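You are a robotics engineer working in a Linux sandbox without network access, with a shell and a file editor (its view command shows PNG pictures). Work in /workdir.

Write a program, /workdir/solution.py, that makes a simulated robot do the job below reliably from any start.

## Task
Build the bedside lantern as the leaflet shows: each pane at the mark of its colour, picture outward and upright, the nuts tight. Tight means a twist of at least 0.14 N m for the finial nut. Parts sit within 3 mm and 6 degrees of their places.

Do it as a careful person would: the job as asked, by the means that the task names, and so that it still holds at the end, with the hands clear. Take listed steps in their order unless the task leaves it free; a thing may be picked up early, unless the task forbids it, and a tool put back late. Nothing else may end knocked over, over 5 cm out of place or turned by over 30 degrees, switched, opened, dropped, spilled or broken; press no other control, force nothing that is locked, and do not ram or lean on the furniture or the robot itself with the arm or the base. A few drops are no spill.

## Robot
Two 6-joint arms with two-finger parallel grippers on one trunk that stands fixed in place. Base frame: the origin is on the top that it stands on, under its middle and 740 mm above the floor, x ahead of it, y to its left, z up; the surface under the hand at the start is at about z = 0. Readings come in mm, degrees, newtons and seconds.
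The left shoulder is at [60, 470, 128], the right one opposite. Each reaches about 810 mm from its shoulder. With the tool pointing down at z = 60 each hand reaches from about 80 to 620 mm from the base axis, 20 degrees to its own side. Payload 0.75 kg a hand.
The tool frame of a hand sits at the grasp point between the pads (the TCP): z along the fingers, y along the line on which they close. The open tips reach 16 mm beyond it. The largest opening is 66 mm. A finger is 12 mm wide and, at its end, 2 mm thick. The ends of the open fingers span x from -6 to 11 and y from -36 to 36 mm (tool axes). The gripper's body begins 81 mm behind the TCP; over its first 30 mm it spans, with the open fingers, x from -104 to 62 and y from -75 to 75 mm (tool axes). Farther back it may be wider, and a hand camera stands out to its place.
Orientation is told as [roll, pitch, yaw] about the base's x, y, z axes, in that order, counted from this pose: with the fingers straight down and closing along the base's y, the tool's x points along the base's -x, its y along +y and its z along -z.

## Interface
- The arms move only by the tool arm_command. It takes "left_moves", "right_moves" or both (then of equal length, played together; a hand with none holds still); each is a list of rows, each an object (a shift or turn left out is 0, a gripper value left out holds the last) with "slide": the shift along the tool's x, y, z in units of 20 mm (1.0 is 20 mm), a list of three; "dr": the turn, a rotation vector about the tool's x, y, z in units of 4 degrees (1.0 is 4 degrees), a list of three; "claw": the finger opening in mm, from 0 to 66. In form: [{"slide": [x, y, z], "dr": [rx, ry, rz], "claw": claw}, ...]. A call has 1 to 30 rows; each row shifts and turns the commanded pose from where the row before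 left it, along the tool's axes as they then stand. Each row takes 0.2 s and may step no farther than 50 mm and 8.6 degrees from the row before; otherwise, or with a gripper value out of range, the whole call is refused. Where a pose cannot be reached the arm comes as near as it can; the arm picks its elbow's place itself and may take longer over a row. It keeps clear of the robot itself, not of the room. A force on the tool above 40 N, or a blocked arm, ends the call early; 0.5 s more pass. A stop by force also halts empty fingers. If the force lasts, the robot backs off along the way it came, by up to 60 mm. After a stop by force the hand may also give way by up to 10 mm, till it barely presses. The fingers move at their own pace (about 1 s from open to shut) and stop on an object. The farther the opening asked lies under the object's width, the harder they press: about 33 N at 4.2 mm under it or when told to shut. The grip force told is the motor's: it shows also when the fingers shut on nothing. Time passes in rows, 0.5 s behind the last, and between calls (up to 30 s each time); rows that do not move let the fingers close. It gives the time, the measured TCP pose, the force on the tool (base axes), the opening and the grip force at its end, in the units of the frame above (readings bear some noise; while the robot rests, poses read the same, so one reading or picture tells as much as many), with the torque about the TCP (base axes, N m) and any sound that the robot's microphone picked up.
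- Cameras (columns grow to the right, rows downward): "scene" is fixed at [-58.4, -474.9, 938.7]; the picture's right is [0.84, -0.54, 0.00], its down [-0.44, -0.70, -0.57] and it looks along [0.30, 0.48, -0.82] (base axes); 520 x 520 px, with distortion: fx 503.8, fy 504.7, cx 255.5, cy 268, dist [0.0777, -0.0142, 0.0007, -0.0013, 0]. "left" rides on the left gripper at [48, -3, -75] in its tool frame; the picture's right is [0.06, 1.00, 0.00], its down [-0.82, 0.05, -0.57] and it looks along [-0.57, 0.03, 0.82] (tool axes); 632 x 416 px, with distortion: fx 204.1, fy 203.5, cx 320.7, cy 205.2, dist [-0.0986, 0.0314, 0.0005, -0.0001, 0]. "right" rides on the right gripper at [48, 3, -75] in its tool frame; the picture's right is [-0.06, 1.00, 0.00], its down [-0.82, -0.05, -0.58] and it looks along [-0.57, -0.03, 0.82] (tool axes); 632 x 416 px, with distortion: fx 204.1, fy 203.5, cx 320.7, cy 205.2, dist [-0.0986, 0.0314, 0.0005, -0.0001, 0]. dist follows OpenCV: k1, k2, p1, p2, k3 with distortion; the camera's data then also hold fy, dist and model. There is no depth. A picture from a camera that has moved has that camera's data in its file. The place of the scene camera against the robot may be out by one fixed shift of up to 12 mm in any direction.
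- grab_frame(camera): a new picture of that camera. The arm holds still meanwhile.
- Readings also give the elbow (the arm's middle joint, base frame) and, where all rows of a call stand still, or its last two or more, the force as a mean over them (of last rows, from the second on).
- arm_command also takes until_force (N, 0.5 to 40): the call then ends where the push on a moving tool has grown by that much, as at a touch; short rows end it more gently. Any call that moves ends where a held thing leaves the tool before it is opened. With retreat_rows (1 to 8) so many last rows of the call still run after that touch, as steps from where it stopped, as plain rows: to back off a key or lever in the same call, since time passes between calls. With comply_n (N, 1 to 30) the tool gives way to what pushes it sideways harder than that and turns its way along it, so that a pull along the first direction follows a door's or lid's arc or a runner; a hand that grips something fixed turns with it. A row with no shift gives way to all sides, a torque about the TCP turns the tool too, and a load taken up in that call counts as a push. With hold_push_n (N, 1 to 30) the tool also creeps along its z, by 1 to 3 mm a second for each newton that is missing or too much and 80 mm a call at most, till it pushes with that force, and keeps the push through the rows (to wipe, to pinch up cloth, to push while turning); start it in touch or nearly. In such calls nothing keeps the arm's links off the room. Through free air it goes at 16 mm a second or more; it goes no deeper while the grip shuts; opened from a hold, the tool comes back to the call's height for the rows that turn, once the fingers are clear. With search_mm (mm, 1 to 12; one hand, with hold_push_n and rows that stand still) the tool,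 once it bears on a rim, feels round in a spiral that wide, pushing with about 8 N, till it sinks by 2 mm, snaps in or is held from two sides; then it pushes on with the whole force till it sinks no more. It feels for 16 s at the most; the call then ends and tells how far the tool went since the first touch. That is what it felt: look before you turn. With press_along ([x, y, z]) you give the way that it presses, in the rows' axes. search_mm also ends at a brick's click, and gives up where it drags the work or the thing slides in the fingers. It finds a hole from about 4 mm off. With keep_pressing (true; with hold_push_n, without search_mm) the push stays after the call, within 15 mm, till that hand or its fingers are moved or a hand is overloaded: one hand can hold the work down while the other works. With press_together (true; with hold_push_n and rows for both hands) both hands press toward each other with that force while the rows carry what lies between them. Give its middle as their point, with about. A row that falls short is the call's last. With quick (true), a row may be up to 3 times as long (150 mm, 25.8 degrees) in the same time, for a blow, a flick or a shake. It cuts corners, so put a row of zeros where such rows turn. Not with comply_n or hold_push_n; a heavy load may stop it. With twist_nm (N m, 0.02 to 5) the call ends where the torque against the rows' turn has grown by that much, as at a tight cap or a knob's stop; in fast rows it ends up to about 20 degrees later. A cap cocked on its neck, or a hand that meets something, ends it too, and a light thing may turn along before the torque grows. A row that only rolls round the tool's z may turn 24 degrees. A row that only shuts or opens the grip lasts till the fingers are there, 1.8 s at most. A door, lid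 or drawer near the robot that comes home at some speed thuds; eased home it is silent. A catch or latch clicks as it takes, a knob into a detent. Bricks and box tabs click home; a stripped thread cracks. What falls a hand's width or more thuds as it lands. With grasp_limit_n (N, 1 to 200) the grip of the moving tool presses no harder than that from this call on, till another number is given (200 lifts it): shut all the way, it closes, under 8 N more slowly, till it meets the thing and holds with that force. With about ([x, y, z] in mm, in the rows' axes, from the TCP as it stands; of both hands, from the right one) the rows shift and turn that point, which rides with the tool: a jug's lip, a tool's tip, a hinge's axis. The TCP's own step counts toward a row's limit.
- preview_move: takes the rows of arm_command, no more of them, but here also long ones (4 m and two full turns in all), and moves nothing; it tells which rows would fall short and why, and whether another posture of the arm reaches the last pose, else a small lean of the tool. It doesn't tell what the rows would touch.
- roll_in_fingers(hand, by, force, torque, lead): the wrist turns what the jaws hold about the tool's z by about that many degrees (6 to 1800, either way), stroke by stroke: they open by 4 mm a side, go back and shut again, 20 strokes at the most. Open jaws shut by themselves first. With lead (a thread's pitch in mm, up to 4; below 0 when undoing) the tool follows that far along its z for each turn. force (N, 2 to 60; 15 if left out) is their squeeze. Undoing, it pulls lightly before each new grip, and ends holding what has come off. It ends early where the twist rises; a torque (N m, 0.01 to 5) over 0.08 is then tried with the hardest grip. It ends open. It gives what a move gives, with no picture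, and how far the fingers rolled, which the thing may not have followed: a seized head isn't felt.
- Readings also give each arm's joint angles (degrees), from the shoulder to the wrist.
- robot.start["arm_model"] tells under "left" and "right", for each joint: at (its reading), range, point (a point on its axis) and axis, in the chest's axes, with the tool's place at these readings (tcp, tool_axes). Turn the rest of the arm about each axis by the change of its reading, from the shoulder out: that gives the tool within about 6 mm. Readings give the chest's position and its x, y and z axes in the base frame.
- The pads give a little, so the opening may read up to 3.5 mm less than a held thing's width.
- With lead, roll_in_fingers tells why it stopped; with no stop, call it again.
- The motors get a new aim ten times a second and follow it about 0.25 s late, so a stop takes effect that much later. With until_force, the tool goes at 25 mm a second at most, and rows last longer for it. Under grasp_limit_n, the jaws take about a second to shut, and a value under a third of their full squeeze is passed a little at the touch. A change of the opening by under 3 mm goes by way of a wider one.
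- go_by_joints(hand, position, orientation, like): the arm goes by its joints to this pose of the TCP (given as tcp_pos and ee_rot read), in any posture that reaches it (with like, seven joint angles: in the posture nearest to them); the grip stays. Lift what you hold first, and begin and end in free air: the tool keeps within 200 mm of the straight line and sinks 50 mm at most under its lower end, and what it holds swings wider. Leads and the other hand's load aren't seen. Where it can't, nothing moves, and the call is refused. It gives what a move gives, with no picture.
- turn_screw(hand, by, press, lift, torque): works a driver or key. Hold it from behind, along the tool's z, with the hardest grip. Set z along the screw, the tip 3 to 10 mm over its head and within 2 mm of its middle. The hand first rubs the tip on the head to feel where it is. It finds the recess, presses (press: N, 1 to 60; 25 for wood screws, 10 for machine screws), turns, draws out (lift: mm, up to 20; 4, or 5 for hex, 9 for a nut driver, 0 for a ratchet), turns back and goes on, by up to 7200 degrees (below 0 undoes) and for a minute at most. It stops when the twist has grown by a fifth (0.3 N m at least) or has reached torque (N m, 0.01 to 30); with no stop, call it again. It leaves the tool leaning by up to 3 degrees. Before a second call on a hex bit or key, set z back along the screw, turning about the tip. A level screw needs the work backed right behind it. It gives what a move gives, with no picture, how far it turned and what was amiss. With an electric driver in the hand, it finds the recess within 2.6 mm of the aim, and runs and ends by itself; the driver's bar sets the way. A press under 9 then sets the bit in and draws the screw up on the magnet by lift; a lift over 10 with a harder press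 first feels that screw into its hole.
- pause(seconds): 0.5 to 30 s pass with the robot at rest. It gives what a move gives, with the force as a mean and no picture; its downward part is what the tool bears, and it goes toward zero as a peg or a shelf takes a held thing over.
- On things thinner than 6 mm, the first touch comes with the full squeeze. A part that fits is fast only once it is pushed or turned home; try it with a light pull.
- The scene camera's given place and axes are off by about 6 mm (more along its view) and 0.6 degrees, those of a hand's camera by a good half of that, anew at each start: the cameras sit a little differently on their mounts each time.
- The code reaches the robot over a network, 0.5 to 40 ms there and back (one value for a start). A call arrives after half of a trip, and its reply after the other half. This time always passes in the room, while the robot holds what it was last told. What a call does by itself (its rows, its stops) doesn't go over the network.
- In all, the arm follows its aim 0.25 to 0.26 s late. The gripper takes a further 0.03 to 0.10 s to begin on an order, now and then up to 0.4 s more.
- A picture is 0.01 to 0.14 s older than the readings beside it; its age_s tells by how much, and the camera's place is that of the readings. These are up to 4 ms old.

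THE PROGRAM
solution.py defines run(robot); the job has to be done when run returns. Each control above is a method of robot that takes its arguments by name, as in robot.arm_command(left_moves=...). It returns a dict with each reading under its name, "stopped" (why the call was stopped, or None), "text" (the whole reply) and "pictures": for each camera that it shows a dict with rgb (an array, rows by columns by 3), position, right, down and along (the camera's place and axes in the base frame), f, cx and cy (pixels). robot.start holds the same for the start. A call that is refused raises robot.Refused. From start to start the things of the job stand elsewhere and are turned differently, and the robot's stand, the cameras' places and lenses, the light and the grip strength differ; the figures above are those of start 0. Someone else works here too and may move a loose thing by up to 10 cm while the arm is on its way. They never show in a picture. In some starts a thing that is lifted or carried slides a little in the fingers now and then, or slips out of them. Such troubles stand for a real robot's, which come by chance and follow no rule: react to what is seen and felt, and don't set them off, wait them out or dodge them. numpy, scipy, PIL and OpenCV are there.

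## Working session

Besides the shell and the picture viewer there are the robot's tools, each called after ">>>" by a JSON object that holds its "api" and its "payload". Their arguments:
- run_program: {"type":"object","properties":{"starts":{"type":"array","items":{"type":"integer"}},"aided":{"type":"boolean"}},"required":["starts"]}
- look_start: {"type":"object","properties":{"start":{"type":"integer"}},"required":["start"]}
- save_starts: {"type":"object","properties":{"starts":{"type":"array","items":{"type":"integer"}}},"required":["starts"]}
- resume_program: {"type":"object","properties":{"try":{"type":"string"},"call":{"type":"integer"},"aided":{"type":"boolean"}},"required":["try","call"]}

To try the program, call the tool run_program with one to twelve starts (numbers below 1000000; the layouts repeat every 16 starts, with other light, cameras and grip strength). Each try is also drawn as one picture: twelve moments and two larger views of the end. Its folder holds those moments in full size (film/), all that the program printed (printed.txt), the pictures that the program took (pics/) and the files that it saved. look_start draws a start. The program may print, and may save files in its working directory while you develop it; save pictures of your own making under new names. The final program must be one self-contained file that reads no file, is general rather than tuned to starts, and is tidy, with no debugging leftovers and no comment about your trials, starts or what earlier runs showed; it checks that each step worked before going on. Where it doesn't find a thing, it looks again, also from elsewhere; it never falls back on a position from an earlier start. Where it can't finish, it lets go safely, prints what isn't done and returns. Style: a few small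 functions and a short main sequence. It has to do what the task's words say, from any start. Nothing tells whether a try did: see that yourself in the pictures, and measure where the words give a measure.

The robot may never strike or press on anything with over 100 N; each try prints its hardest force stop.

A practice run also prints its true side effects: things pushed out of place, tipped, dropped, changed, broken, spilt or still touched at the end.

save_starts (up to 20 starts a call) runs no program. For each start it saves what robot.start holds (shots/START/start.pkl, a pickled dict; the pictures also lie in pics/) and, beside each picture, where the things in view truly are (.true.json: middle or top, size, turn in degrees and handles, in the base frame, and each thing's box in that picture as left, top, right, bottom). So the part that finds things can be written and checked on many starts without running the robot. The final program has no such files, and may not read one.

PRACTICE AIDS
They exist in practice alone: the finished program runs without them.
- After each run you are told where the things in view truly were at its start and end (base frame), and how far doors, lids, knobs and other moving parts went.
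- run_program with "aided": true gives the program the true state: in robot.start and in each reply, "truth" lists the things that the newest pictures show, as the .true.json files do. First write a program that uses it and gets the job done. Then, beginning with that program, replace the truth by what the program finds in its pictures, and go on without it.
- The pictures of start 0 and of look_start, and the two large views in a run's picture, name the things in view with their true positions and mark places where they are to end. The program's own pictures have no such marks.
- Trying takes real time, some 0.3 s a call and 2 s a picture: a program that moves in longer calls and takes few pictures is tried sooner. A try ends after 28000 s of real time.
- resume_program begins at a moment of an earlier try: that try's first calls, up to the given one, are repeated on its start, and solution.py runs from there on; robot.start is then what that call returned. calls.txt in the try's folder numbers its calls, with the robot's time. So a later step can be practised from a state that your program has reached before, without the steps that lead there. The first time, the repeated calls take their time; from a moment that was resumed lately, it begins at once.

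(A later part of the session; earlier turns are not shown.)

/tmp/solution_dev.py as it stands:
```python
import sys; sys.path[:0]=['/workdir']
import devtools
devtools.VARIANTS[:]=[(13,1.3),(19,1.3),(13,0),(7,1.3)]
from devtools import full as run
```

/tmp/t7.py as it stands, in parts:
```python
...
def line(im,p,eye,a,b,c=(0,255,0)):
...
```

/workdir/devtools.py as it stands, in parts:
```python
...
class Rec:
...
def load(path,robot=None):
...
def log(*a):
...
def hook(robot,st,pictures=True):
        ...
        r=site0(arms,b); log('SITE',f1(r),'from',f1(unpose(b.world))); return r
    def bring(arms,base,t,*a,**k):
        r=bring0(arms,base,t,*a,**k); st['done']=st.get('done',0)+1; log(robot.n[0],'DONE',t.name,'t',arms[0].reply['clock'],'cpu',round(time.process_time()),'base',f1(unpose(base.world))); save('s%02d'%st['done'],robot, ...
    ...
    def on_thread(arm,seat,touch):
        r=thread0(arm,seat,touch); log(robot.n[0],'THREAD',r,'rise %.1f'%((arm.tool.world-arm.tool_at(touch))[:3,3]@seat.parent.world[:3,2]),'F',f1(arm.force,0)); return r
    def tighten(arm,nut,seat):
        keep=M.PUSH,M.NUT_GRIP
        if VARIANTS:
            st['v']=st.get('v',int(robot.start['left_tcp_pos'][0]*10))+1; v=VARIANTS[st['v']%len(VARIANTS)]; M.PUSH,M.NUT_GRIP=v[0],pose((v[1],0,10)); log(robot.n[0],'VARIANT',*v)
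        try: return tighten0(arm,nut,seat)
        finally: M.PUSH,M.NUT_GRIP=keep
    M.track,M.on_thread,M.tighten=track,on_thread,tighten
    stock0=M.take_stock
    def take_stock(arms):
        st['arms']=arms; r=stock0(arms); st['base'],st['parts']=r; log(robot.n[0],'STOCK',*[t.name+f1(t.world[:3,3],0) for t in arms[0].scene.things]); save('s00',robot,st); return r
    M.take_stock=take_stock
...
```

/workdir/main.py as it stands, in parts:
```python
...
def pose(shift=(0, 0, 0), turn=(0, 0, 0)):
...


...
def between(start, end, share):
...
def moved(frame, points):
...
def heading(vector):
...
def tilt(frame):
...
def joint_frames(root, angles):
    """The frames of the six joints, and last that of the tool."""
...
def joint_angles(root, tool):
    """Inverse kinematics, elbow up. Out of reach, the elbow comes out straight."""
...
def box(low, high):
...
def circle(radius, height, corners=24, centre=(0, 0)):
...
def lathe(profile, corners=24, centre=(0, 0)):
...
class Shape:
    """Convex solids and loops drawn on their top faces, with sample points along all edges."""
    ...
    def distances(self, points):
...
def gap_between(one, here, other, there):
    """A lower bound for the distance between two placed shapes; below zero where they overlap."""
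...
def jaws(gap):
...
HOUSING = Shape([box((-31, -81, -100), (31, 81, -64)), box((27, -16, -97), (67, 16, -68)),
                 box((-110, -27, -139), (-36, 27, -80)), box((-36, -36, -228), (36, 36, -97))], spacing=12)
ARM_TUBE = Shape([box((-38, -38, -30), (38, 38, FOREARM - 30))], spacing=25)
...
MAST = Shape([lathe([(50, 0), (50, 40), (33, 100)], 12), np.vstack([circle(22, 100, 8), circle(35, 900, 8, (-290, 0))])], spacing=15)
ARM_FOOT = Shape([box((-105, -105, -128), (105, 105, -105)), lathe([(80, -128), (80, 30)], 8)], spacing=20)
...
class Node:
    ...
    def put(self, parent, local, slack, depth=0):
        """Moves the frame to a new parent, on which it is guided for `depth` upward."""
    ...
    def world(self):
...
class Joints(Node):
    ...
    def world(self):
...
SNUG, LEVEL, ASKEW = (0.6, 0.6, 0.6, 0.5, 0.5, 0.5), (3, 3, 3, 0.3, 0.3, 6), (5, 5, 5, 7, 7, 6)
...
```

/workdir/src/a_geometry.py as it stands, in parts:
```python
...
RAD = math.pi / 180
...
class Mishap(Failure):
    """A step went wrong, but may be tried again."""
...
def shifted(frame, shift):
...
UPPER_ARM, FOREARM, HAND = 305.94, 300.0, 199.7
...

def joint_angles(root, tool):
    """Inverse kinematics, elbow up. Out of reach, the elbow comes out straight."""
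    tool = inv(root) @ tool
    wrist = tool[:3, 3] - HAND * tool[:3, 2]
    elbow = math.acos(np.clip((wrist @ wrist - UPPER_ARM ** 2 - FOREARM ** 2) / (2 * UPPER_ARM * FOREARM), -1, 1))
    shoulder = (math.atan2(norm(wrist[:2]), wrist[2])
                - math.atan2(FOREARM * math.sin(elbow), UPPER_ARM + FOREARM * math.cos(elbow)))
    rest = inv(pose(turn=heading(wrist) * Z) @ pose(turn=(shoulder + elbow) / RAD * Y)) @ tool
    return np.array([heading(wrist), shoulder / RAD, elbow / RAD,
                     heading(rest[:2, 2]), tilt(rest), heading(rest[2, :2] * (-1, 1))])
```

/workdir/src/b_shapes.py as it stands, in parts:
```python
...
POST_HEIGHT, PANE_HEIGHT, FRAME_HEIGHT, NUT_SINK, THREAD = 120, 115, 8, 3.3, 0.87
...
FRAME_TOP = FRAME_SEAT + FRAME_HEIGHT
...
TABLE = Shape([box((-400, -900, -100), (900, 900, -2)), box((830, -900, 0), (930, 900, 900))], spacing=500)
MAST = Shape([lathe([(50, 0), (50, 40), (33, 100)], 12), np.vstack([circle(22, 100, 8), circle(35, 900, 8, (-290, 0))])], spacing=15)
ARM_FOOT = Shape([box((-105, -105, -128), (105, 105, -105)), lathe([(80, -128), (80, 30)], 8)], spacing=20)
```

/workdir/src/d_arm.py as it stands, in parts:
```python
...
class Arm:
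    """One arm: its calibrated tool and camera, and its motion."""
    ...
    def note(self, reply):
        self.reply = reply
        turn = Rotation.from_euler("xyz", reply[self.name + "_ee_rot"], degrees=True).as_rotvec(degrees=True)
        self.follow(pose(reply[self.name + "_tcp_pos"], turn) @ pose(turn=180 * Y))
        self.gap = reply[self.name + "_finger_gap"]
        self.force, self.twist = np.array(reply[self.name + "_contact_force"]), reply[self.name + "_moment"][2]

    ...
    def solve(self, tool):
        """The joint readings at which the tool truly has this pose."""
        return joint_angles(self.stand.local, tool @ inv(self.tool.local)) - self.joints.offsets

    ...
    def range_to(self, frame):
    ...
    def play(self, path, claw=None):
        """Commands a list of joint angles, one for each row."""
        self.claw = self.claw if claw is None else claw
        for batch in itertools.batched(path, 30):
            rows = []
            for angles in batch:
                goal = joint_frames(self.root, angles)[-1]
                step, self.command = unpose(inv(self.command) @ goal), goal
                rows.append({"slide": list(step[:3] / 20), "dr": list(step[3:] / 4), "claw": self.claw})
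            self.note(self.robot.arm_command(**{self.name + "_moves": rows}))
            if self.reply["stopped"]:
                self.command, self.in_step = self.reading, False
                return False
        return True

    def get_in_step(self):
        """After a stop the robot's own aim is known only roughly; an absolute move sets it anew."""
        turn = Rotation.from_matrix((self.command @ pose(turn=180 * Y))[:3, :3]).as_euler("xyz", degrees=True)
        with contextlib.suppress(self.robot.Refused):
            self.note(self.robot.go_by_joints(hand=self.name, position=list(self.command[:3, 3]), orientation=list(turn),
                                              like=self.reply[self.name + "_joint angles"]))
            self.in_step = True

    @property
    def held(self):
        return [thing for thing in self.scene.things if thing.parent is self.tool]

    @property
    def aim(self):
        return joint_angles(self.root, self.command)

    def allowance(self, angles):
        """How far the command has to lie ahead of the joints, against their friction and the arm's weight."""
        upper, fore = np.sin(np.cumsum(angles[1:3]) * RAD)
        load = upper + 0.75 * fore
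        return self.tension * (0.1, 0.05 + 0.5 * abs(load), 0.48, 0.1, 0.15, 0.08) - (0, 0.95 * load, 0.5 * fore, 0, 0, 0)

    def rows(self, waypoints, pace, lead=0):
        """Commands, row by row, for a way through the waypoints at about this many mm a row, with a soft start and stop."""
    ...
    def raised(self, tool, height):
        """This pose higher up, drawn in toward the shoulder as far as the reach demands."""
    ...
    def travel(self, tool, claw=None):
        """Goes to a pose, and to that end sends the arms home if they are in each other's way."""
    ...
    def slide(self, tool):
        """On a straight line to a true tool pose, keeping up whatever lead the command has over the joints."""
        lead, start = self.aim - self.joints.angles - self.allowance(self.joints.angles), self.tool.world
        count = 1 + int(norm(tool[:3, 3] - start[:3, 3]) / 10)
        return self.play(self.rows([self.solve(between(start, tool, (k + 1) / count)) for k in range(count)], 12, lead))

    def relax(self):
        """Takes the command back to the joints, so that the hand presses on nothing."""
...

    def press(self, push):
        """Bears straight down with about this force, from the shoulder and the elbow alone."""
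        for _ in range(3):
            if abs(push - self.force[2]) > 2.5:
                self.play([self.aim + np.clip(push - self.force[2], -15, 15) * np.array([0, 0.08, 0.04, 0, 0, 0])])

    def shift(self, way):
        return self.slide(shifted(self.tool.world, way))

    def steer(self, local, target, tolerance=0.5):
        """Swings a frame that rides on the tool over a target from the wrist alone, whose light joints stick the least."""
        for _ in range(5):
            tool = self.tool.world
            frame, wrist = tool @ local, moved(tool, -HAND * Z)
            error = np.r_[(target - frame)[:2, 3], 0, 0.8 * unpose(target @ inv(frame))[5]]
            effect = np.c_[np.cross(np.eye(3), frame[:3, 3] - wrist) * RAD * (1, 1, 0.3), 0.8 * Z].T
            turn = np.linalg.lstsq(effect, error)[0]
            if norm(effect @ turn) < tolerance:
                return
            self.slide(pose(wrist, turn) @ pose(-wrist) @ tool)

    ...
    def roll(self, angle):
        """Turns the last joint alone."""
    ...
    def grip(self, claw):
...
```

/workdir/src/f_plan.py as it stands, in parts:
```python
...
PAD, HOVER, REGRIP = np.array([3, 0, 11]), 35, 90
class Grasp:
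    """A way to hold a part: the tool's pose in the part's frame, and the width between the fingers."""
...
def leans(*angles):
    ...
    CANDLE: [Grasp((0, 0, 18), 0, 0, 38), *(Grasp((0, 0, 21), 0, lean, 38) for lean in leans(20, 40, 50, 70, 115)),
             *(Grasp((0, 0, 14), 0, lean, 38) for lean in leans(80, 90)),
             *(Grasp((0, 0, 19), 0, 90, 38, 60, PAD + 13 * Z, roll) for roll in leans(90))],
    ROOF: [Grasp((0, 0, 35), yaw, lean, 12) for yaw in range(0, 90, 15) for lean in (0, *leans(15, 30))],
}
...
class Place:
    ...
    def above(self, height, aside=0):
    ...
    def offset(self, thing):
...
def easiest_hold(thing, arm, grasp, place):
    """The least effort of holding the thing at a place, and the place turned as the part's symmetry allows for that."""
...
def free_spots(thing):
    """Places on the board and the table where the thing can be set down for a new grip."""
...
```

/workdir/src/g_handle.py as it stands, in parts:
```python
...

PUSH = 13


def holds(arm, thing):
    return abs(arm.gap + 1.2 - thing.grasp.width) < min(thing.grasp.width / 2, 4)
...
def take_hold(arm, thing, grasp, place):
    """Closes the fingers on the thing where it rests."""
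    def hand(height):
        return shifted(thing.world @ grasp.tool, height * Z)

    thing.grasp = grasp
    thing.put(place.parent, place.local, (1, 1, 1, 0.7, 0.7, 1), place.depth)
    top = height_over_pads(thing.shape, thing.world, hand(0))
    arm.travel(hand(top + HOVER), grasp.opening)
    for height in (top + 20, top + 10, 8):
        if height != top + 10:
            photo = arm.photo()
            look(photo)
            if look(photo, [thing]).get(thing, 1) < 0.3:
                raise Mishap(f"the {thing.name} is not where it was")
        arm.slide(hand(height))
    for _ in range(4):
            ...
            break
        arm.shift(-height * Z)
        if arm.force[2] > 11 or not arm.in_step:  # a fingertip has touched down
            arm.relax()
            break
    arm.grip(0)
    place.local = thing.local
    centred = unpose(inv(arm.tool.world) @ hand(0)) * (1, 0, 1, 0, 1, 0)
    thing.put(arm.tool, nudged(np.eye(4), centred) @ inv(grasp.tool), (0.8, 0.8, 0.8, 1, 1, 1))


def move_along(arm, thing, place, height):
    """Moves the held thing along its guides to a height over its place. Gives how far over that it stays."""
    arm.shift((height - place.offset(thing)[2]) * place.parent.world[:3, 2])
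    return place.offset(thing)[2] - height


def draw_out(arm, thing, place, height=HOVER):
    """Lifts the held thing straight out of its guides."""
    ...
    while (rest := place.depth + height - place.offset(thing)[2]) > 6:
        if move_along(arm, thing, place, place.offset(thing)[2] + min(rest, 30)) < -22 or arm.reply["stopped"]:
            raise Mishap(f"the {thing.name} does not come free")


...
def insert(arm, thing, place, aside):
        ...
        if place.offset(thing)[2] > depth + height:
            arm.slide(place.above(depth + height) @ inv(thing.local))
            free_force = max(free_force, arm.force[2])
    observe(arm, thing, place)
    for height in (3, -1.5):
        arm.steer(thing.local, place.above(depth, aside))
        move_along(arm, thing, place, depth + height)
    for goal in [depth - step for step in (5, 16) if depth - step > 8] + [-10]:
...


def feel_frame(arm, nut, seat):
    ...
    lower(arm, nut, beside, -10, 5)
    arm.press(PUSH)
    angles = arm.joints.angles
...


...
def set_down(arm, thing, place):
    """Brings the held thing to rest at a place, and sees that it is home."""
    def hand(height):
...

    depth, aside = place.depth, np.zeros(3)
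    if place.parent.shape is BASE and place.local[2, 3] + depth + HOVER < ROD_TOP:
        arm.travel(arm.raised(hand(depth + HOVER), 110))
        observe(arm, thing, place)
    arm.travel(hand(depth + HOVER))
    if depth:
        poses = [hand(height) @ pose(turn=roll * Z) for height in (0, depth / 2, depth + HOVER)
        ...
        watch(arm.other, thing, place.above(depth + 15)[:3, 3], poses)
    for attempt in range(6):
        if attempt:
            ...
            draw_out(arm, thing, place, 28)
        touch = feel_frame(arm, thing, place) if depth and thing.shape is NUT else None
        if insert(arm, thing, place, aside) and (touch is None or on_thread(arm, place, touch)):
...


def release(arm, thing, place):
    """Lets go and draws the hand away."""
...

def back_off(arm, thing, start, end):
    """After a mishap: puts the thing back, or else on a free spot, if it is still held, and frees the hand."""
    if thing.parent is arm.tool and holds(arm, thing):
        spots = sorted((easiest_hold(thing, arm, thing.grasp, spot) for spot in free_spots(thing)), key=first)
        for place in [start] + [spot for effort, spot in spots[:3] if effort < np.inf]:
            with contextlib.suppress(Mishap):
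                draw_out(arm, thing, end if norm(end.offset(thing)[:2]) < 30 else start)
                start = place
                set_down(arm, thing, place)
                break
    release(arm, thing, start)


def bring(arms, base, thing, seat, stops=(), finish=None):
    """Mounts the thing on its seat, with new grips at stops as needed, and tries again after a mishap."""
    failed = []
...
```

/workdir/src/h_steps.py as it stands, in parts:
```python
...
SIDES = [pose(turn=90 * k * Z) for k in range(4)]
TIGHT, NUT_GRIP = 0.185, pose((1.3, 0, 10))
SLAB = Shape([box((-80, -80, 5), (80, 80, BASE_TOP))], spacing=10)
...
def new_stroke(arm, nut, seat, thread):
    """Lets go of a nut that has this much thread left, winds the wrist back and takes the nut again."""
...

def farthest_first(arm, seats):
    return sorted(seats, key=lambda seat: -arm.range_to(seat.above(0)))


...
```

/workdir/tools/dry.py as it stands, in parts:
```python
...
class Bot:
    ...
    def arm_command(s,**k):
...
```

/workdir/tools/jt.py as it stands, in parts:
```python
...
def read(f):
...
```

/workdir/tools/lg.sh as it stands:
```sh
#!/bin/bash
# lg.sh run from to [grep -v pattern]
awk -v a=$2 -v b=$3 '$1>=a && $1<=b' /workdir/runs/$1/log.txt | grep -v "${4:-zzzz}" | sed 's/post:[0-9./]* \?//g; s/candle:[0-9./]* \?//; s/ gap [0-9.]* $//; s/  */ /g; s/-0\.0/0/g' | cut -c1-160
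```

>>> {"api": "run_program", "payload": {"starts": [0], "aided": true}}

```text
start 0: the program ran to its end; ended at 23 s after 229 calls; force stops 0; side effects: none; picture: runs/042_start0/film.png
truly, at the start (base frame, mm): lantern base middle [273.0, 27.0, 86.0], turned -102.0 degrees; battery candle middle [123.0, -88.0, 29.0], turned -31.0 degrees; corner post middle [225.0, 190.0, 69.0], turned -90.0 degrees; corner post middle [225.0, 256.0, 69.0], turned -90.0 degrees; corner post middle [225.0, 322.0, 69.0], turned -90.0 degrees; corner post middle [225.0, 388.0, 69.0], turned -90.0 degrees; lantern pane middle [443.0, 355.0, 67.0], turned -90.0 degrees; lantern pane middle [325.0, 220.0, 67.0], turned -90.0 degrees; lantern pane middle [323.0, 355.0, 67.0], turned -90.0 degrees; lantern pane middle [443.0, 220.0, 67.0], turned -90.0 degrees; top frame middle [410.0, -155.0, 25.0], turned -90.0 degrees; lantern roof middle [315.0, -412.0, 22.0], turned -30.0 degrees; finial nut middle [210.0, -181.0, 21.0], turned 118.0 degrees; finial nut middle [241.0, -264.0, 21.0], turned 110.0 degrees; finial nut middle [388.0, -286.0, 21.0], turned -164.0 degrees; finial nut middle [456.0, -323.0, 21.0], turned 27.0 degrees
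truly, at the end (base frame, mm): lantern base middle [273.0, 27.0, 86.0], turned -102.0 degrees; battery candle middle [123.0, -88.0, 29.0], turned -31.0 degrees; corner post middle [225.0, 190.0, 69.0], turned -90.0 degrees; corner post middle [225.0, 256.0, 69.0], turned -90.0 degrees; corner post middle [225.0, 322.0, 69.0], turned -90.0 degrees; corner post middle [225.0, 388.0, 69.0], turned -90.0 degrees; lantern pane middle [443.0, 355.0, 67.0], turned -90.0 degrees; lantern pane middle [325.0, 220.0, 67.0], turned -90.0 degrees; lantern pane middle [323.0, 355.0, 67.0], turned -90.0 degrees; lantern pane middle [443.0, 220.0, 67.0], turned -90.0 degrees; top frame middle [410.0, -155.0, 25.0], turned -90.0 degrees; lantern roof middle [315.0, -412.0, 22.0], turned -30.0 degrees; finial nut middle [210.0, -181.0, 21.0], turned 118.0 degrees; finial nut middle [241.0, -264.0, 21.0], turned 110.0 degrees; finial nut middle [388.0, -286.0, 21.0], turned -164.0 degrees; finial nut middle [456.0, -323.0, 21.0], turned 27.0 degrees
left hand would fall short: row 18, 19, 20, 21, 22, 23, 24, 25, 26, 27, 28, 29 (row 18: the arm would meet the robot's body; short by 5.0 mm and 0.0 degrees; no clear posture reaches the last pose from here)
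left hand would fall short: row 23, 24, 25, 26, 27, 28, 29 (row 23: the arm would meet the robot's body; short by 7.0 mm and 0.0 degrees; no clear posture reaches the last pose from here; it does with the tool turned by [-29.0, -9.0, 0.0] degrees about the base axes)
right hand would fall short: row 16, 17, 18, 19, 20, 21, 22, 23, 24, 25, 26, 27, 28, 29 (row 16: the arm would meet the robot's body; short by 10.0 mm and 0.0 degrees; no clear posture reaches the last pose from here)
right hand would fall short: row 21, 22, 23, 24, 25, 26, 27, 28, 29 (row 21: the arm would meet the robot's body; short by 11.0 mm and 0.0 degrees; no clear posture reaches the last pose from here)
```

```bash
cd /workdir; cp /tmp/solution_dev.py solution.py; cat > /tmp/prev.py <<'EOF'
import sys,re,pickle; sys.path[:0]=['/workdir']
from main import *
np.set_printoptions(suppress=True,linewidth=200,precision=0)
D=pickle.load(open('/workdir/runs/042_start0/prev.pkl','rb')); B={True:[],False:[]}; other=0
for name,foot,P,text in D:
    m=re.search(r'\(row (\d+): (.*?); short by ([\d.]+) mm',text)
    if not m: continue
    k=int(m[1])-5
    if 'body' not in m[2] or k<1: other+=1; continue
    root=pose((60,470*(1 if name=='left' else -1),128))
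    T=between(P[k-1],P[k],max(0,1-float(m[3])/10)); q=joint_angles(root,T)
    B[foot].append((root,T,q))
pickle.dump(B,open('/tmp/B.pkl','wb'))
for foot in B:
    G=[]
    for root,T,q in B[foot]:
        fix=(ARM_FOOT,root) if foot else (MAST,pose())
        g=[gap_between(s,f,*fix) for s,f in ((jaws(66),T),(HOUSING,T),(ARM_TUBE,joint_frames(root,q)[3]))]
        G.append((min(g),np.argmin(g),T[2,3],tilt(T@pose(turn=180*Y)),q[2],q[4]))
    G=np.array(sorted(G)); print('foot' if foot else 'mast',len(G),'pct',np.percentile(G[:,0],[0,10,25,50,75,90,100])); print(G[-14:].T)
print(other)
EOF
python3 /tmp/prev.py
```

```text
foot 99 pct [-45. -24.  -6.   5.  12.  17.  33.]
[[ 16.  16.  17.  17.  18.  18.  18.  20.  21.  22.  22.  23.  26.  33.]
 [  1.   0.   0.   1.   1.   1.   0.   0.   0.   1.   1.   1.   0.   0.]
 [ 17.  22.  31.  43.  25.  24.  55.  57.  57.  53.  89.  86.  85.  87.]
 [  0.   0.  40.  70.   0.  20.  40.  70.  70.  40.  70.  90.  70.  40.]
 [142. 142. 125. 143. 141. 150. 130. 135. 125. 129. 130. 128. 123. 123.]
 [ 44.  46.  78.  76.  47.  28.  79.  83.  92.  80.  94.  99.  99.  89.]]
mast 105 pct [-21. -15. -12.  -8.  -3.   1.   7.]
[[  0.   0.   1.   1.   1.   3.   4.   5.   6.   7.   7.   7.   7.   7.]
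 [  0.   0.   0.   0.   1.   0.   0.   0.   0.   0.   0.   0.   0.   0.]
 [179.  28. 146.  63.  17.  17.  28.  43.  56.  43.  40.  54.  53.  33.]
 [ 40.  70.  20.  70.  40.  90.  40.  40.  20.  20.  40.  70.  90.  70.]
 [100. 112.  60. 127. 100. 118. 100.  71. 109. 109. 119. 119.  97.  94.]
 [ 36.  64.  96.  48.  78.  86.  66.  91.  35.  32.  22.  67.  99.  83.]]
8
```

```bash
cd /workdir; cat > /tmp/prev2.py <<'EOF'
import sys,re,pickle; sys.path[:0]=['/workdir']
from main import *
np.set_printoptions(suppress=True,linewidth=200,precision=0)
B=pickle.load(open('/tmp/B.pkl','rb'))
# nearest radial distance of my hand's points to the axis, by height, at the boundary poses
for foot in B:
    pts=[]
    for root,T,q in B[foot]:
        c=root[:3,3]*(1,1,0) if foot else 0
        pts.append(np.vstack([moved(T,jaws(66).points),moved(T,HOUSING.points)])-c)
    def gaps(sh,place): return np.array([min(gap_between(s,T,sh,place(root)) for s in (jaws(66),HOUSING)) for root,T,q in B[foot]])
    if foot:
        for prof in ([(80,-128),(80,30)],[(95,-128),(95,40)],[(85,-128),(100,-40),(100,50)],[(80,-128),(105,-30),(105,60)],[(90,-128),(100,-50),(95,50)],[(100,-128),(100,50)]):
          for plate in (105,0):
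            sh=Shape([lathe(prof,16)]+([box((-plate,-plate,-128),(plate,plate,-105))] if plate else []),spacing=20)
            print(prof,plate,np.percentile(gaps(sh,lambda r:r),[0,10,25,50,75,90,97,100]))
    else:
        for prof in ([(50,0),(50,40),(33,100)],[(58,0),(58,45),(38,100)],[(57,0),(57,60),(36,100)]):
            sh=Shape([lathe(prof,12),np.vstack([circle(25,100,8),circle(35,900,8,(-290,0))])],spacing=15)
            print(prof,np.percentile(gaps(sh,lambda r:pose()),[0,10,25,50,75,90,97,100]))
EOF
python3 /tmp/prev2.py
```

```text
[(80, -128), (80, 30)] 105 [-45. -25.  -7.   3.  11.  16.  21.  31.]
[(80, -128), (80, 30)] 0 [-45. -25.  -1.   9.  17.  26.  31.  35.]
[(95, -128), (95, 40)] 105 [-55. -36. -15.  -6.   0.   7.  13.  20.]
[(95, -128), (95, 40)] 0 [-55. -36. -15.  -4.   3.  14.  18.  21.]
[(85, -128), (100, -40), (100, 50)] 105 [-65. -45. -20. -11.  -3.   3.  13.  17.]
[(85, -128), (100, -40), (100, 50)] 0 [-65. -45. -20.  -9.  -0.  11.  18.  23.]
[(80, -128), (105, -30), (105, 60)] 105 [-75. -54. -27. -14.  -8.   1.  11.  17.]
[(80, -128), (105, -30), (105, 60)] 0 [-75. -54. -27. -14.  -4.   9.  19.  25.]
[(90, -128), (100, -50), (95, 50)] 105 [-65. -44. -18. -10.  -2.   4.  12.  17.]
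[(90, -128), (100, -50), (95, 50)] 0 [-65. -44. -18.  -8.   0.  10.  17.  20.]
[(100, -128), (100, 50)] 105 [-65. -45. -20. -11.  -4.   3.  12.  17.]
[(100, -128), (100, 50)] 0 [-65. -45. -20.  -9.  -2.   9.  14.  17.]
[(50, 0), (50, 40), (33, 100)] [-23. -16. -13.  -9.  -5.   1.   7.   7.]
[(58, 0), (58, 45), (38, 100)] [-23. -19. -15. -11.  -7.  -4.  -1.  -0.]
[(57, 0), (57, 60), (36, 100)] [-25. -19. -16. -12.  -8.  -4.  -2.   1.]
```

```bash
cd /workdir; cat > /tmp/prev3.py <<'EOF'
import sys,re,pickle; sys.path[:0]=['/workdir']
from main import *
np.set_printoptions(suppress=True,linewidth=200,precision=0)
B=pickle.load(open('/tmp/B.pkl','rb'))[True]
sh=Shape([lathe([(100,-128),(100,50)],16)],spacing=20)
G=[]
for root,T,q in B:
    P=np.vstack([moved(inv(root)@T,jaws(66).points),moved(inv(root)@T,HOUSING.points)]); d=sh.distances(P); i=d.argmin(); p=P[i]
    s=np.sign(root[1,3])
    G.append((d[i],norm(p[:2]),heading(p)*s,p[2]+128,i>=len(jaws(66).points),q[0]*s,q[1],q[2],*moved(inv(T)@root,p)))
G=np.array(sorted(G)); print('gap r az z housing q1 q2 q3 toolxyz'); print(G[:16]); print(G[-22:])
EOF
python3 /tmp/prev3.py
```

```text
gap r az z housing q1 q2 q3 toolxyz
[[ -65.   27.  -15.  113.    1.  -19.  -18.  147. -110.  -27.  -80.]
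 [ -64.   33. -109.  114.    1.  -86.  -18.  146. -110.   11.  -80.]
 [ -63.   34.   53.  115.    1.   54.   -3.  144. -110.  -11.  -80.]
 [ -59.   39.  -25.  117.    1.  -49.    1.  143. -110.   27.  -80.]
 [ -54.   43.  -70.  124.    1.  -96.  -18.  144. -110.  -27.  -80.]
 [ -52.   46.  -67.  122.    1.  -69.  -25.  148. -110.  -27. -110.]
 [ -52.   47.  -60.  126.    1.  -57.  -10.  145. -110.  -27. -110.]
 [ -50.   49.  -11.  127.    0.  -28.  -44.  138.  -10.   42.    0.]
 [ -49.   50.  -13.  123.    1.  -49.  -14.  146. -110.  -27.  -98.]
 [ -46.   52.  -50.  121.    1.  -79.  -15.  144. -110.   27.  -86.]
 [ -44.   27.  -84.  134.    1.  -93.  -22.  144. -110.  -27.  -80.]
 [ -44.   41.  -39.  134.    0.  -13.  -50.  135.   -2.  -33.   16.]
 [ -35.   64.   12.  131.    0.   52.    2.  135.   21.  -49.  -17.]
 [ -33.   65.  -30.  143.    0.    4.  -37.  144.  -27.   57.  -60.]
 [ -33.   64.  -90.  145.    1. -110.  -17.  139.  -31.  -75.  -64.]
 [ -32.   67.  -18.  108.    1.  -27.  -20.  147.   67.   16.  -73.]]
[[   1.  100.  -26.  123.    1.  -17.    7.  132.  -31.   81.  -64.]
 [   2.  100.  -24.  127.    1.  -61.   -5.  138.   31.   81.  -64.]
 [   2.  100. -118.  122.    1. -100.   -7.  142.   31.   81. -100.]
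 [   3.  103.  -79.  155.    1.  -62.    9.  129.  -31.  -81.  -64.]
 [   4.  104.  -78.   56.    0.  -57.    8.  130.   12.   39.    9.]
 [   4.  103.  -46.  175.    1.  -67.   12.  128. -110.   27.  -80.]
 [   5.  104.  -53.   64.    1.  -58.   34.  131.   67.  -16.  -68.]
 [   6.  105.    7.   33.    1.   34.   30.  141.  -31.   81. -100.]
 [   6.  106.   12.   86.    1.   46.   25.  143.   67.  -11.  -97.]
 [   8.  107.   32.   59.    1.   51.   36.  128. -110.  -27.  -80.]
 [   8.  107.  -39.  108.    1.  -75.   25.  135.   31.   81.  -64.]
 [   9.  107.  -64.   87.    0.  -33.   24.  123.   -5.  -38.    9.]
 [  11.  111.  -57.   33.    0.  -29.   37.  121.   12.  -39.    9.]
 [  12.  111.  -40.   12.    1.  -11.   49.  135.   67.  -16.  -97.]
 [  12.  111.  -84.   41.    0.  -89.   17.  125.    9.   36.   17.]
 [  13.  113.  -56.   73.    0.  -91.   29.  125.   16.   43.   -2.]
 [  13.  112.  -18.   32.    0.  -45.   53.  114.   10.  -35.   16.]
 [  14.  114.  -33.    4.    0.  -75.   45.  126.   17.  -45.   -7.]
 [  15.  115. -101.   40.    0. -134.   52.  122.   23.   52.  -22.]
 [  16.  116.  -57.   64.    0.  -45.   14.  123.   10.   36.   16.]
 [  16.  116.  -55.   13.    0.  -16.   52.  119.   -5.  -38.    9.]
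 [  18.  117.  -36.   81.    0.  -33.    7.  123.    9.  -35.   17.]]
```

```bash
cd /workdir; python3 - <<'EOF'
import json,glob
for s in (2,4,12,10):
    for f in glob.glob(f'shots/{s}/pics/*scene*.true.json')[:1]:
        T=json.load(open(f)); T=T if isinstance(T,list) else T.get('things',T)
        print(s,[ {k:v for k,v in t.items() if k not in('box','handles')} for t in T if 'candle' in t['name'] or 'base' in t['name']])
EOF
tools/lg.sh 041_start108 0 70 look | head -20; ls shots/12/pics
```

```text
2 [{'name': 'lantern base', 'centre': [261.0, 15.0, 86.0], 'size': [160.0, 160.0, 154.0], 'yaw': -180.0, 'tilt': 0, 'foot_top_z': [9.0, 163.0]}, {'name': 'battery candle', 'centre': [130.0, -212.0, 19.0], 'size': [38.0, 38.0, 58.0], 'yaw': -87.0, 'tilt': 90, 'foot_top_z': [-3.0, 41.0]}]
4 [{'name': 'lantern base', 'centre': [325.0, 0.0, 86.0], 'size': [160.0, 160.0, 154.0], 'yaw': -90.0, 'tilt': 0, 'foot_top_z': [9.0, 163.0]}, {'name': 'battery candle', 'centre': [133.0, 72.0, 19.0], 'size': [38.0, 38.0, 58.0], 'yaw': -95.0, 'tilt': 90, 'foot_top_z': [-7.0, 44.0]}]
12 [{'name': 'lantern base', 'centre': [225.0, 0.0, 86.0], 'size': [160.0, 160.0, 154.0], 'yaw': -90.0, 'tilt': 0, 'foot_top_z': [9.0, 163.0]}]
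10 [{'name': 'lantern base', 'centre': [381.0, -13.0, 86.0], 'size': [160.0, 160.0, 154.0], 'yaw': 72.0, 'tilt': 0, 'foot_top_z': [9.0, 163.0]}, {'name': 'battery candle', 'centre': [154.0, -48.0, 33.0], 'size': [38.0, 38.0, 58.0], 'yaw': 116.0, 'tilt': 17, 'foot_top_z': [-2.0, 68.0]}]
3 go_by_joints right None clock 3.6
5 go_by_joints left None clock 7.4
50 STOCK base[221 1 8] post[121 141 9] post[121 207 9] post[121 273 9] post[121 339 9] yellow pane[221 171 9] green pane[221 307 9] blue pane[340 172 10] red pa
56 INSPECT candle True [52.2 67.6 18.6] tilt 88 true[28 65 19]y92.0t90 d[5 -1 -1]
56 PLAN candle [52 68 19] left lean -80.0 effort [92, 45] to [140 -200 29] STOP 36.5 s
64 steer 1 moves, left [2.5 9.6 -16.4 0.5 -0.3 -0.3]
65 steer 0 moves, left [2.4 9.5 -16.4 0.5 -0.4 -0.4]
66 steer 0 moves, left [2.4 9.3 -16.4 0.5 -0.4 -0.4]
67 steer 0 moves, left [2.4 9.2 -16.4 0.5 -0.4 -0.4]
69 TAKE_HOLD l t 139.2 gap 0.0 [38.1 74.0 49.3] [-6.6 0.0 16.8 0.0 -0.1 0.0] true[28 65 19]y92.0t90 d[4 6 -7]
70 MISHAP in check_hold the candle is not between the fingers
000_left.json
000_left.png
000_left.true.json
000_right.json
000_right.png
000_right.true.json
000_scene.json
000_scene.png
000_scene.true.json
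```

View /workdir/shots/12/pics/000_scene.png

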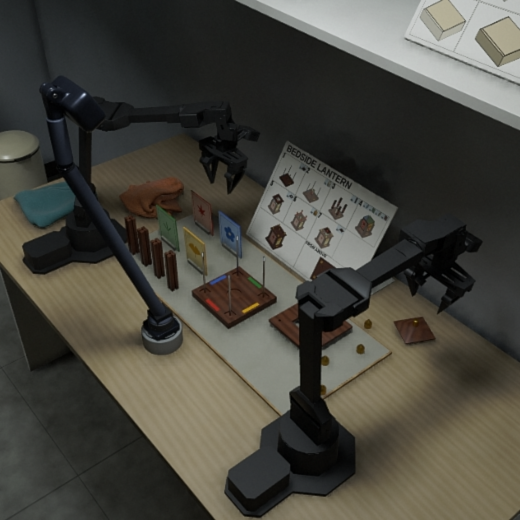

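```bash
cd /workdir; mkdir -p old/src9; cp src/*.py old/src9/; python3 - <<'EOF'
import re
def sub(f,a,b,n=1):
    s=open(f).read(); assert s.count(a)>=1,(f,a); assert n!=1 or s.count(a)==1,(f,a,s.count(a)); open(f,'w').write(s.replace(a,b))
A,B,D,F,G,H=['src/'+x for x in('a_geometry.py','b_shapes.py','d_arm.py','f_plan.py','g_handle.py','h_steps.py')]
sub(A,'''def joint_angles(root, tool):
    """Inverse kinematics, elbow up. Out of reach, the elbow comes out straight."""''','''def joint_angles(root, tool, least_bend=0):
    """Inverse kinematics, elbow up. Out of reach, the elbow comes out with the least bend."""''')
sub(A,'''    elbow = math.acos(np.clip((wrist @ wrist - UPPER_ARM ** 2 - FOREARM ** 2) / (2 * UPPER_ARM * FOREARM), -1, 1))
''','''    cosine = (wrist @ wrist - UPPER_ARM ** 2 - FOREARM ** 2) / (2 * UPPER_ARM * FOREARM)
    elbow = math.acos(np.clip(cosine, -1, math.cos(least_bend * RAD)))
''')
sub(D,"joint_angles(self.stand.local, tool @ inv(self.tool.local)) -","joint_angles(self.stand.local, tool @ inv(self.tool.local), 13) -")
sub(B,"lathe([(50, 0), (50, 40), (33, 100)], 12), np.vstack([circle(22, 100, 8)","lathe([(57, 0), (57, 45), (38, 100)], 12), np.vstack([circle(25, 100, 8)")
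sub(B,"ARM_FOOT = Shape([box((-105, -105, -128), (105, 105, -105)), lathe([(80, -128), (80, 30)], 8)], spacing=20)",
      "ARM_FOOT = Shape([box((-105, -105, -128), (105, 105, -105)), lathe([(116, -128), (114, -40), (100, 45)], 16)], spacing=20)")
sub(D,'''        self.reply = reply
''','''        self.reply, self.stopped = reply, bool(reply.get("stopped")) or "out of reach" in reply.get("text", "")
''')
sub(D,'''        self.gap = reply[self.name + "_finger_gap"]
''','''        self.gap, self.squeeze = reply[self.name + "_finger_gap"], reply[self.name + "_grip_force"]
''')
sub(D,'''        """Commands a list of joint angles, one for each row."""''','''        """Commands a list of joint angles, one for each row. Tells if the arm has followed."""''')
sub(D,'''            self.note(self.robot.arm_command(**{self.name + "_moves": rows}))
            if self.reply["stopped"]:
''','''            try:
                self.note(self.robot.arm_command(**{self.name + "_moves": rows}))
            except self.robot.Refused:
                self.stopped = True
            if self.stopped:
''')
sub(G,'arm.reply["stopped"]','arm.stopped',2)
sub(D,'''    def steer(self, local''','''    def swing(self, drop):
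        """The turn of the shoulder that lowers the hand by so much, as a motion in the base frame."""
        shoulder = self.stand.local @ pose(turn=(self.joints.angles + self.joints.offsets)[0] * Z)
        return shoulder @ pose(turn=drop / self.range_to(self.tool.world) / RAD * Y) @ inv(shoulder)

    def dip(self, drop):
        """Lowers the hand from the shoulder alone, so that no other joint slips and the hand keeps its line."""
        angles, lead = self.joints.angles, self.lead
        return self.play(self.rows([angles + (0, drop / self.range_to(self.tool.world) / RAD, 0, 0, 0, 0)], 12, lead))

    def steer(self, local''')
sub(D,'''        lead, start = self.aim - self.joints.angles - self.allowance(self.joints.angles), self.tool.world
''','''        lead, start = self.lead, self.tool.world
''')
sub(D,'''    def allowance(self, angles):''','''    @property
    def lead(self):
        return self.aim - self.joints.angles - self.allowance(self.joints.angles)

    def allowance(self, angles):''')
sub(F,'''             *(Grasp((0, 0, 14), 0, lean, 38) for lean in leans(80, 90)),
''','''             *(Grasp((0, 0, 14), 0, lean, 38) for lean in leans(80, 90)),
             *(Grasp((0, 0, 7), 0, lean, 38, 30) for lean in leans(115, 135)),
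''')
EOF
./build.sh; cat tools/dry.py; cat /tmp/ent.py | head -40
```

```text
import sys; sys.path[:0]=['/workdir','/workdir/tools']
from devtools import *
import io
with contextlib.redirect_stdout(io.StringIO()): from layouts import things
LIE={(1,'nut'):(116,-27),(4,'nut'):(116,-92),(13,'nut'):(116,13),(2,'candle'):(90,-178),(4,'candle'):(90,175),(12,'candle'):(90,-175),(10,'candle'):(17,177),(2,'roof'):(11,-90),(4,'roof'):(9,-175),(13,'roof'):(8,-87),(15,'roof'):(7,-88)}
class Bot:
    class Refused(Exception): pass
    def __init__(s,i):
        s.start=Fake(i).start; s.r={k:v for k,v in s.start.items() if k!='pictures'}; s.r['stopped']=None; s.width=0; s.n=0; s.t=0; s.turn=0
        s.T={h:pose(s.r[h+'_tcp_pos'],Rotation.from_euler('xyz',s.r[h+'_ee_rot'],degrees=True).as_rotvec(degrees=True))@pose(turn=180*Y) for h in('left','right')}
    def arm_command(s,**k):
        (n,rows),=k.items(); h=n[:-6]; s.n+=1; s.t+=.5+.2*len(rows)
        for r in rows:
            assert norm(r['slide'])*20<50 and (norm(r['dr'])*4<8.6 or (norm(r['dr'][:2])<1e-4 and abs(r['dr'][2])*4<24)),r
            s.T[h]=s.T[h]@pose(np.array(r['slide'])*20,np.array(r['dr'])*4)
        s.r[h+'_tcp_pos']=s.T[h][:3,3]; s.r[h+'_ee_rot']=Rotation.from_matrix((s.T[h]@pose(turn=180*Y))[:3,:3]).as_euler('xyz',degrees=True)
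        s.r[h+'_finger_gap']=r['claw'] or s.width-1.2
        if len(rows)==1 and r['claw']==0 and abs(r['dr'][2])>1: s.turn+=r['dr'][2]*4
        s.r[h+'_moment']=[0,0,max(0,s.turn-2150)*.008]
        return dict(s.r)
    def go_by_joints(s,**k): return dict(s.r)
def stock(i):
    def take_stock(arms):
        sc=arms[0].scene; M.survey(arms); T=things(i)
        if i==12: T.append(dict(name='battery candle',centre=[28,65,19],tilt=90,yaw=92,foot_top_z=[0,38]))
        g=lambda n:[t for t in T if t['name'].endswith(n)]
        c=g('frame')[0]['centre']; jig=Node(sc,sc.table,pose((c[0]-65,c[1]+205,0))); sc.board=jig.world; sc.fixtures+=[(x,jig.world) for x in(BOARD,RACKS,LEAFLET)]
        b=g('base')[0]; base=Node(sc,sc.table,pose((*b['centre'][:2],9),(b['yaw']+90)*Z),shape=BASE,name='base')
        posts=[Node(sc,jig,p,shape=POST,name='post') for p in POSTS_IN_JIG]; panes=[Node(sc,jig,PANES_IN_JIG[k],shape=PANE,name=n+' pane') for k,n in zip((1,2,3,0),MARKS)]
        frame=Node(sc,jig,FRAME_IN_JIG,shape=FRAME,name='frame')
        def loose(n,sh,mid):
            o=[]
            for t in g(n):
                P=pose(turn=t['yaw']*Z)
                if t['tilt']>5: a,h=LIE[i,n]; P=pose(turn=a*np.cross(Z,pose(turn=h*Z)[:3,0]))@P
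                o.append(Node(sc,sc.table,pose(t['centre'])@P@pose(-mid*Z),shape=sh,name=n))
            return o
        return base,(loose('candle',CANDLE,29)[0],posts,panes,frame,loose('nut',NUT,12),loose('roof',ROOF,22)[0])
    return take_stock
M.Arm.allowance=lambda a,q:np.zeros(6); M.Arm.photo=lambda a:a; M.measure_mount=lambda p:0
M.look=lambda p,things=None:{t:1 for t in things or ()}
M.track=lambda p,b:True; M.Arm.press=lambda a,p:None
M.best_fit=lambda p,t,g,s:(1,t.world)
M.joint_fit=lambda p,t,f,c:([1,1] if np.allclose(f,t.world) else [0,0],f)
along0=M.move_along
def along_(a,t,p,h):
    along0(a,t,p,max(h,0 if p.depth else -1)); return p.offset(t)[2]-h
M.move_along=along_
def inspect_(arms,t):
    m=moved(t.world,t.shape.middle); a=min(arms,key=lambda a:norm(m-a.root[:3,3])); n=len(M.photos_of(a,m,150+t.shape.radius))
    if n<3: OUT.append(f'(views {n})')
    return True
M.inspect=inspect_
plan0,watch0,site0,slide0=M.plan,M.watch,M.work_site,M.Arm.slide
def plan_(arms,t,*a):
    t0=time.process_time(); r=plan0(arms,t,*a); arms[0].robot.width=r[1].width; arms[0].robot.turn=0
    e=sum(easiest_hold(t,r[0],r[1],p)[0] for p in r[2:4]); lean=round(tilt(r[1].tool@pose(turn=180*Y)))*np.sign(r[1].tool[2,0])
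    OUT.append(f"{t.name.split()[0][:4]}:{r[0].name[0]}{lean:+.0f}/{e:.0f}"+('' if r[4] else '>'+f1(r[3].above(0)[:3,3],0)+('lie' if tilt(r[3].local)>9 else ''))+(f'({time.process_time()-t0:.0f}s)' if time.process_time()-t0>3 else '')); return r
def watch_(a,*k):
    n=a.robot.n; watch0(a,*k)
    if a.robot.n==n: OUT.append('(NOWATCH)')
def site_(arms,b):
    r=site0(arms,b); OUT.append('site'+f1(r[:2],0)+f1((r-b.world[:3,3])[:2],0)); return r
def slide_(a,T):
    r=slide0(a,T); q=a.joints.angles; c=a.scene.clearance(a.body(q,66)[1:],a.held); o=min(gap_between(*x,*y) for x in a.body(q,66) for y in a.other.body(a.other.joints.angles,66))
    for bad,n in ((c<4,'CLOSE'),(o<20,'ARMS'),(not a.reaches(T),'REACH')):
        if bad and not OUT[-1:]==[n]: OUT.append(n)
    return r
route0=M.Arm.route
def route_(a,T,claw):
    r=route0(a,T,claw)
    if r is None and 'watch' not in sys._getframe(1).f_code.co_name:
        OUT.append('NOWAY'+a.name[0]+sys._getframe(3).f_code.co_name+f1(a.tool.world[:3,3],0)+f1(T[:3,3],0)+'%.0f/%.0f'%(a.clearance(a.joints.angles,claw),a.clearance(a.solve(T),claw)))
    return r
M.Arm.route=route_
M.plan,M.watch,M.work_site,M.Arm.slide=plan_,watch_,site_,slide_
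if __name__=='__main__':
  for i in map(int,sys.argv[1:]):
    OUT=[]; t0=time.process_time(); M.take_stock=stock(i); b=Bot(i); f=io.StringIO()
    with contextlib.redirect_stdout(f): M.run(b)
    print(i,*OUT,'|',f.getvalue().replace('\n',' '),b.n,'calls %.0fs cpu %.0fs'%(b.t,time.process_time()-t0),flush=True)
import glob,re,sys,numpy as np
np.set_printoptions(suppress=True,precision=1,linewidth=200)
S=[]
for d in sorted(glob.glob('runs/04[01]_start*')):
    cur=None
    for l in open(d+'/log.txt'):
        v=[np.array(x.split(),float) for x in re.findall(r'\[([-\d. ]*)\]',l)]
        if 'PLAN' in l and 'pane' in l: to=v[-1]
        if 'DONE' in l: base=v[-1]
        if ' INSERT ' in l and 'pane' in l: cur=[]; att=abs(v[0]).max()>0
        elif cur is not None and ' along ' in l: cur.append(np.r_[v[0],v[1]])
        elif cur is not None and ('INSERTED' in l or 'NOTIN' in l):
            if 'depth 116' in l:
                C=np.array(cur); a=np.radians(base[5]); r=to[:2]-base[:2]; r=np.array([r[0]*np.cos(a)+r[1]*np.sin(a),-r[0]*np.sin(a)+r[1]*np.cos(a)])
                k=int(abs(r[1])>abs(r[0])); i=np.argmax(C[:,2]<116.3)
                if i>0 and C[i,2]<116.3:
                    t=min((C[i-1,2]-115.5)/(C[i-1,2]-C[i,2]),1); e=C[i-1]+t*(C[i]-C[i-1]); S.append((v[0][2]<5,att,e[k],e[1-k],e[5],e[3]))
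            cur=None
S=np.array(S,float); print(len(S),'first-try',S[S[:,1]==0,0].mean(),'retry',S[S[:,1]==1,0].mean(),(S[:,1]==1).sum())
for name,c,E in (('across',2,(0,.3,.6,1,1.5,9)),('along',3,(0,.3,.6,1,1.5,9)),('yaw',4,(0,.15,.3,.5,9)),('swing',5,(0,.2,.4,.8,9))):
    print(name,*[f"<{b}:{int(S[m,0].sum())}/{m.sum()}" for a,b in zip(E,E[1:]) for m in [(abs(S[:,c])>=a)&(abs(S[:,c])<b)]])
m=(abs(S[:,2])<.7)&(abs(S[:,3])<.7); print('both small',S[m,0].sum(),m.sum())
```

```bash
cd /workdir; python3 - <<'EOF'
def sub(f,a,b,n=1):
    s=open(f).read(); assert s.count(a)>=1,(f,a); assert n!=1 or s.count(a)==1,(f,a,s.count(a)); open(f,'w').write(s.replace(a,b))
def between(f,a,b,new):
    s=open(f).read(); i=s.index(a); j=s.index(b,i); open(f,'w').write(s[:i]+new+s[j:])
A,B,D,F,G,H=['src/'+x for x in('a_geometry.py','b_shapes.py','d_arm.py','f_plan.py','g_handle.py','h_steps.py')]
between(D,'    def press(self','    def shift(self','''    def press(self):
        """Bears straight down from the shoulder and the elbow alone, too lightly for the held thing to slip."""
        for _ in range(3):
            if abs(missing := 0.42 * min(self.squeeze, 33) - self.force[2]) > 2.5:
                self.play([self.aim + np.clip(missing, -15, 15) * np.array([0, 0.08, 0.04, 0, 0, 0])])

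''')
between(D,'    def swing(self','    def steer(self','''    def before_dip(self, frame, drop):
        """The pose from which a dip by so much leads to this frame."""
        shoulder = self.stand.local @ pose(turn=(self.joints.angles + self.joints.offsets)[0] * Z)
        return shoulder @ pose(turn=-drop / self.range_to(frame) / RAD * Y) @ inv(shoulder) @ frame

    def dip(self, drop):
        """Lowers the hand from the shoulder alone, so that no other joint slips and the hand keeps its line."""
        goal = self.joints.angles + (0, drop / self.range_to(self.tool.world) / RAD, 0, 0, 0, 0)
        return self.play(self.rows([goal], 12, self.lead))

''')
sub(D,'''        for _ in range(5):
            tool = self.tool.world
            frame, wrist''','''        for _ in range(6):
            tool = self.tool.world
            frame, wrist''')
sub(G,'''PUSH = 13


''','')
sub(G,'arm.press(PUSH)','arm.press()',2)
sub(G,'''            arm.relax()
            break
    arm.grip(0)
''','''            arm.relax()
            break
    if arm.tool.world[2, 3] > hand(7)[2, 3]:
        raise Mishap(f"the hand does not get down to the {thing.name}")
    arm.grip(0)
''')
sub(G,'if arm.force[2] > 11 or not arm.in_step:','if arm.force[2] > 11 or arm.stopped:')
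sub(G,'''    arm.shift((height - place.offset(thing)[2]) * place.parent.world[:3, 2])
''','''    drop = place.offset(thing)[2] - height
    if place.depth and drop > 0 and height > max(place.depth - 7, -2):
        arm.dip(drop)
    else:
        arm.shift(-drop * place.parent.world[:3, 2])
''')
sub(G,'''            arm.slide(place.above(depth + height) @ inv(thing.local))
''','''            arm.slide(arm.before_dip(place.above(depth, aside), height) @ inv(thing.local))
''')
sub(G,'''        arm.steer(thing.local, place.above(depth, aside))
''','''        arm.steer(thing.local, arm.before_dip(place.above(depth, aside), place.offset(thing)[2] - depth), 0.4)
''')
sub(G,'''    arm.travel(hand(depth + HOVER))
''','''    arm.travel(arm.raised(hand(depth), HOVER))
''')
sub(G,'''    depth, aside = place.depth, np.zeros(3)
''','''    depth, counter = place.depth, np.zeros(3)
''')
between(G,'    for attempt in range(6):','        touch = feel','''    for attempt in range(10):
        if attempt:
            counter = counter / 2 - place.offset(thing).clip(-0.6, 0.6) * (1, 1, 0)
            draw_out(arm, thing, place, 28)
        aside = counter + moved(pose(turn=137 * attempt * Z), 0.3 * max(attempt - 2, 0) * X)
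''')
between(G,'def back_off(','def bring(','''def back_off(arm, thing, start, end):
    """After a mishap: sets the thing down wherever that works, if it is still held, and frees the hand."""
    places = [start]
    if thing.parent is arm.tool and holds(arm, thing):
        spots = sorted(((easiest_hold(thing, arm, thing.grasp, spot)) for spot in free_spots(thing)), key=first)
        for place in [start, *[spot for effort, spot in spots[:3] if effort < np.inf], end, start]:
            with contextlib.suppress(Mishap):
                places.append(place)
                draw_out(arm, thing, min([end, *places], key=lambda place: norm(place.offset(thing))))
                set_down(arm, thing, place)
                break
    release(arm, thing, places[-1])


'''.replace('sorted(((easiest_hold(thing, arm, thing.grasp, spot)) for','sorted((easiest_hold(thing, arm, thing.grasp, spot) for'))
sub(H,"TIGHT, NUT_GRIP = 0.185, pose((1.3, 0, 10))","TIGHT, WRIST_FRICTION, NUT_GRIP = 0.185, 0.03, pose((0.9, 0, 10))")
between(H,'def tighten(','def farthest_first(','''def turn_nut(arm, nut, base, thread):
    """One stroke of the last joint, quick while much thread is left. Gives the thread left, and if the nut is tight."""
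    twists, narrowest = [0, 0, 0], arm.gap
    while arm.aim[5] < 159:
        step = min(320 if thread > 2.2 else 5 if max(twists[-6:]) > 0.08 else 15, 160 - arm.aim[5])
        turned = arm.roll(arm.aim[5] + step)
        thread -= turned * step / 360 * THREAD
        tips_clear = moved(inv(base.world), arm.tool.world[:3, 3])[2] > FRAME_TOP + 17.5
        if not (turned and tips_clear and holds(arm, nut)):
            break
        twists.append(arm.twist - WRIST_FRICTION)
        narrowest = min(narrowest, arm.gap)
        past_peak = arm.gap > narrowest + 0.5  # the nut's corners force the fingers apart
        if np.mean(twists[-3:]) > TIGHT - 0.04 * past_peak:
            return thread, thread < 1.5
    return thread, False


def tighten(arm, nut, seat):
    """Turns the nut down in strokes, bearing on it so that it does not draw the lantern's corner up."""
    thread = min(seat.offset(nut)[2] + seat.local[2, 3] - FRAME_TOP, 5.2)
    arm.relax()
    for _ in range(14):
        arm.press()
        thread, tight = turn_nut(arm, nut, seat.parent, thread)
        if tight:
            return nut.put(seat.parent, shifted(seat.local, (FRAME_TOP - seat.local[2, 3]) * Z), SNUG)
        new_stroke(arm, nut, seat, thread)
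    raise Mishap("a nut turns without getting tight")


''')
s=open('devtools.py').read()
i=s.index("    def tighten(arm,nut,seat):"); j=s.index("    M.track,M.on_thread,M.tighten=")
s=s[:i]+'''    def tighten(arm,nut,seat):
        log(robot.n[0],'VARIANT',round(arm.squeeze),0); return tighten0(arm,nut,seat)
'''+s[j:]
open('devtools.py','w').write(s)
sub('tools/dry.py','M.Arm.press=lambda a,p:None','M.Arm.press=lambda a:None')
sub('tools/dry.py',"s.r['stopped']=None;","s.r['stopped']=None; s.r['text']='';")
EOF
echo 'import sys; sys.path.insert(0,"/workdir")
from devtools import full as run' > solution.py; cat /tmp/solution_dev.py; ./build.sh; export OMP_NUM_THREADS=1; (timeout 560 python3 tools/dry.py 12 > /tmp/d12.txt 2>&1 &  timeout 560 python3 tools/dry.py 7 > /tmp/d7.txt 2>&1; wait); cat /tmp/d12.txt /tmp/d7.txt
```

```text
import sys; sys.path[:0]=['/workdir']
import devtools
devtools.VARIANTS[:]=[(13,1.3),(19,1.3),(13,0),(7,1.3)]
from devtools import full as run
12 | Stopped: no arm can bring the candle to its place. Not done: candle, posts, panes, top frame, nuts, roof.  31 calls 74s cpu 23s
7 cand:r-0/0 site[244 -11][0 0] post:r-40/47 post:l-30/81 post:l-10/13 post:l+20/22 yell:l-10/50>[190 -22 31] yell:r-10/0 gree:l-10/49 red:l-10/22 blue:l-0/22 fram:r-0/0 nut:r+40/53>[256 -68 156](45s) nut:r-0/42 nut:r-20/1>[232 46 156](5s) nut:l-0/35 nut:r-40/6>[232 46 156](8s) nut:l-0/33 nut:r-0/39 REACH roof:r-15/0 | The lantern is built.  1484 calls 1644s cpu 89s
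```

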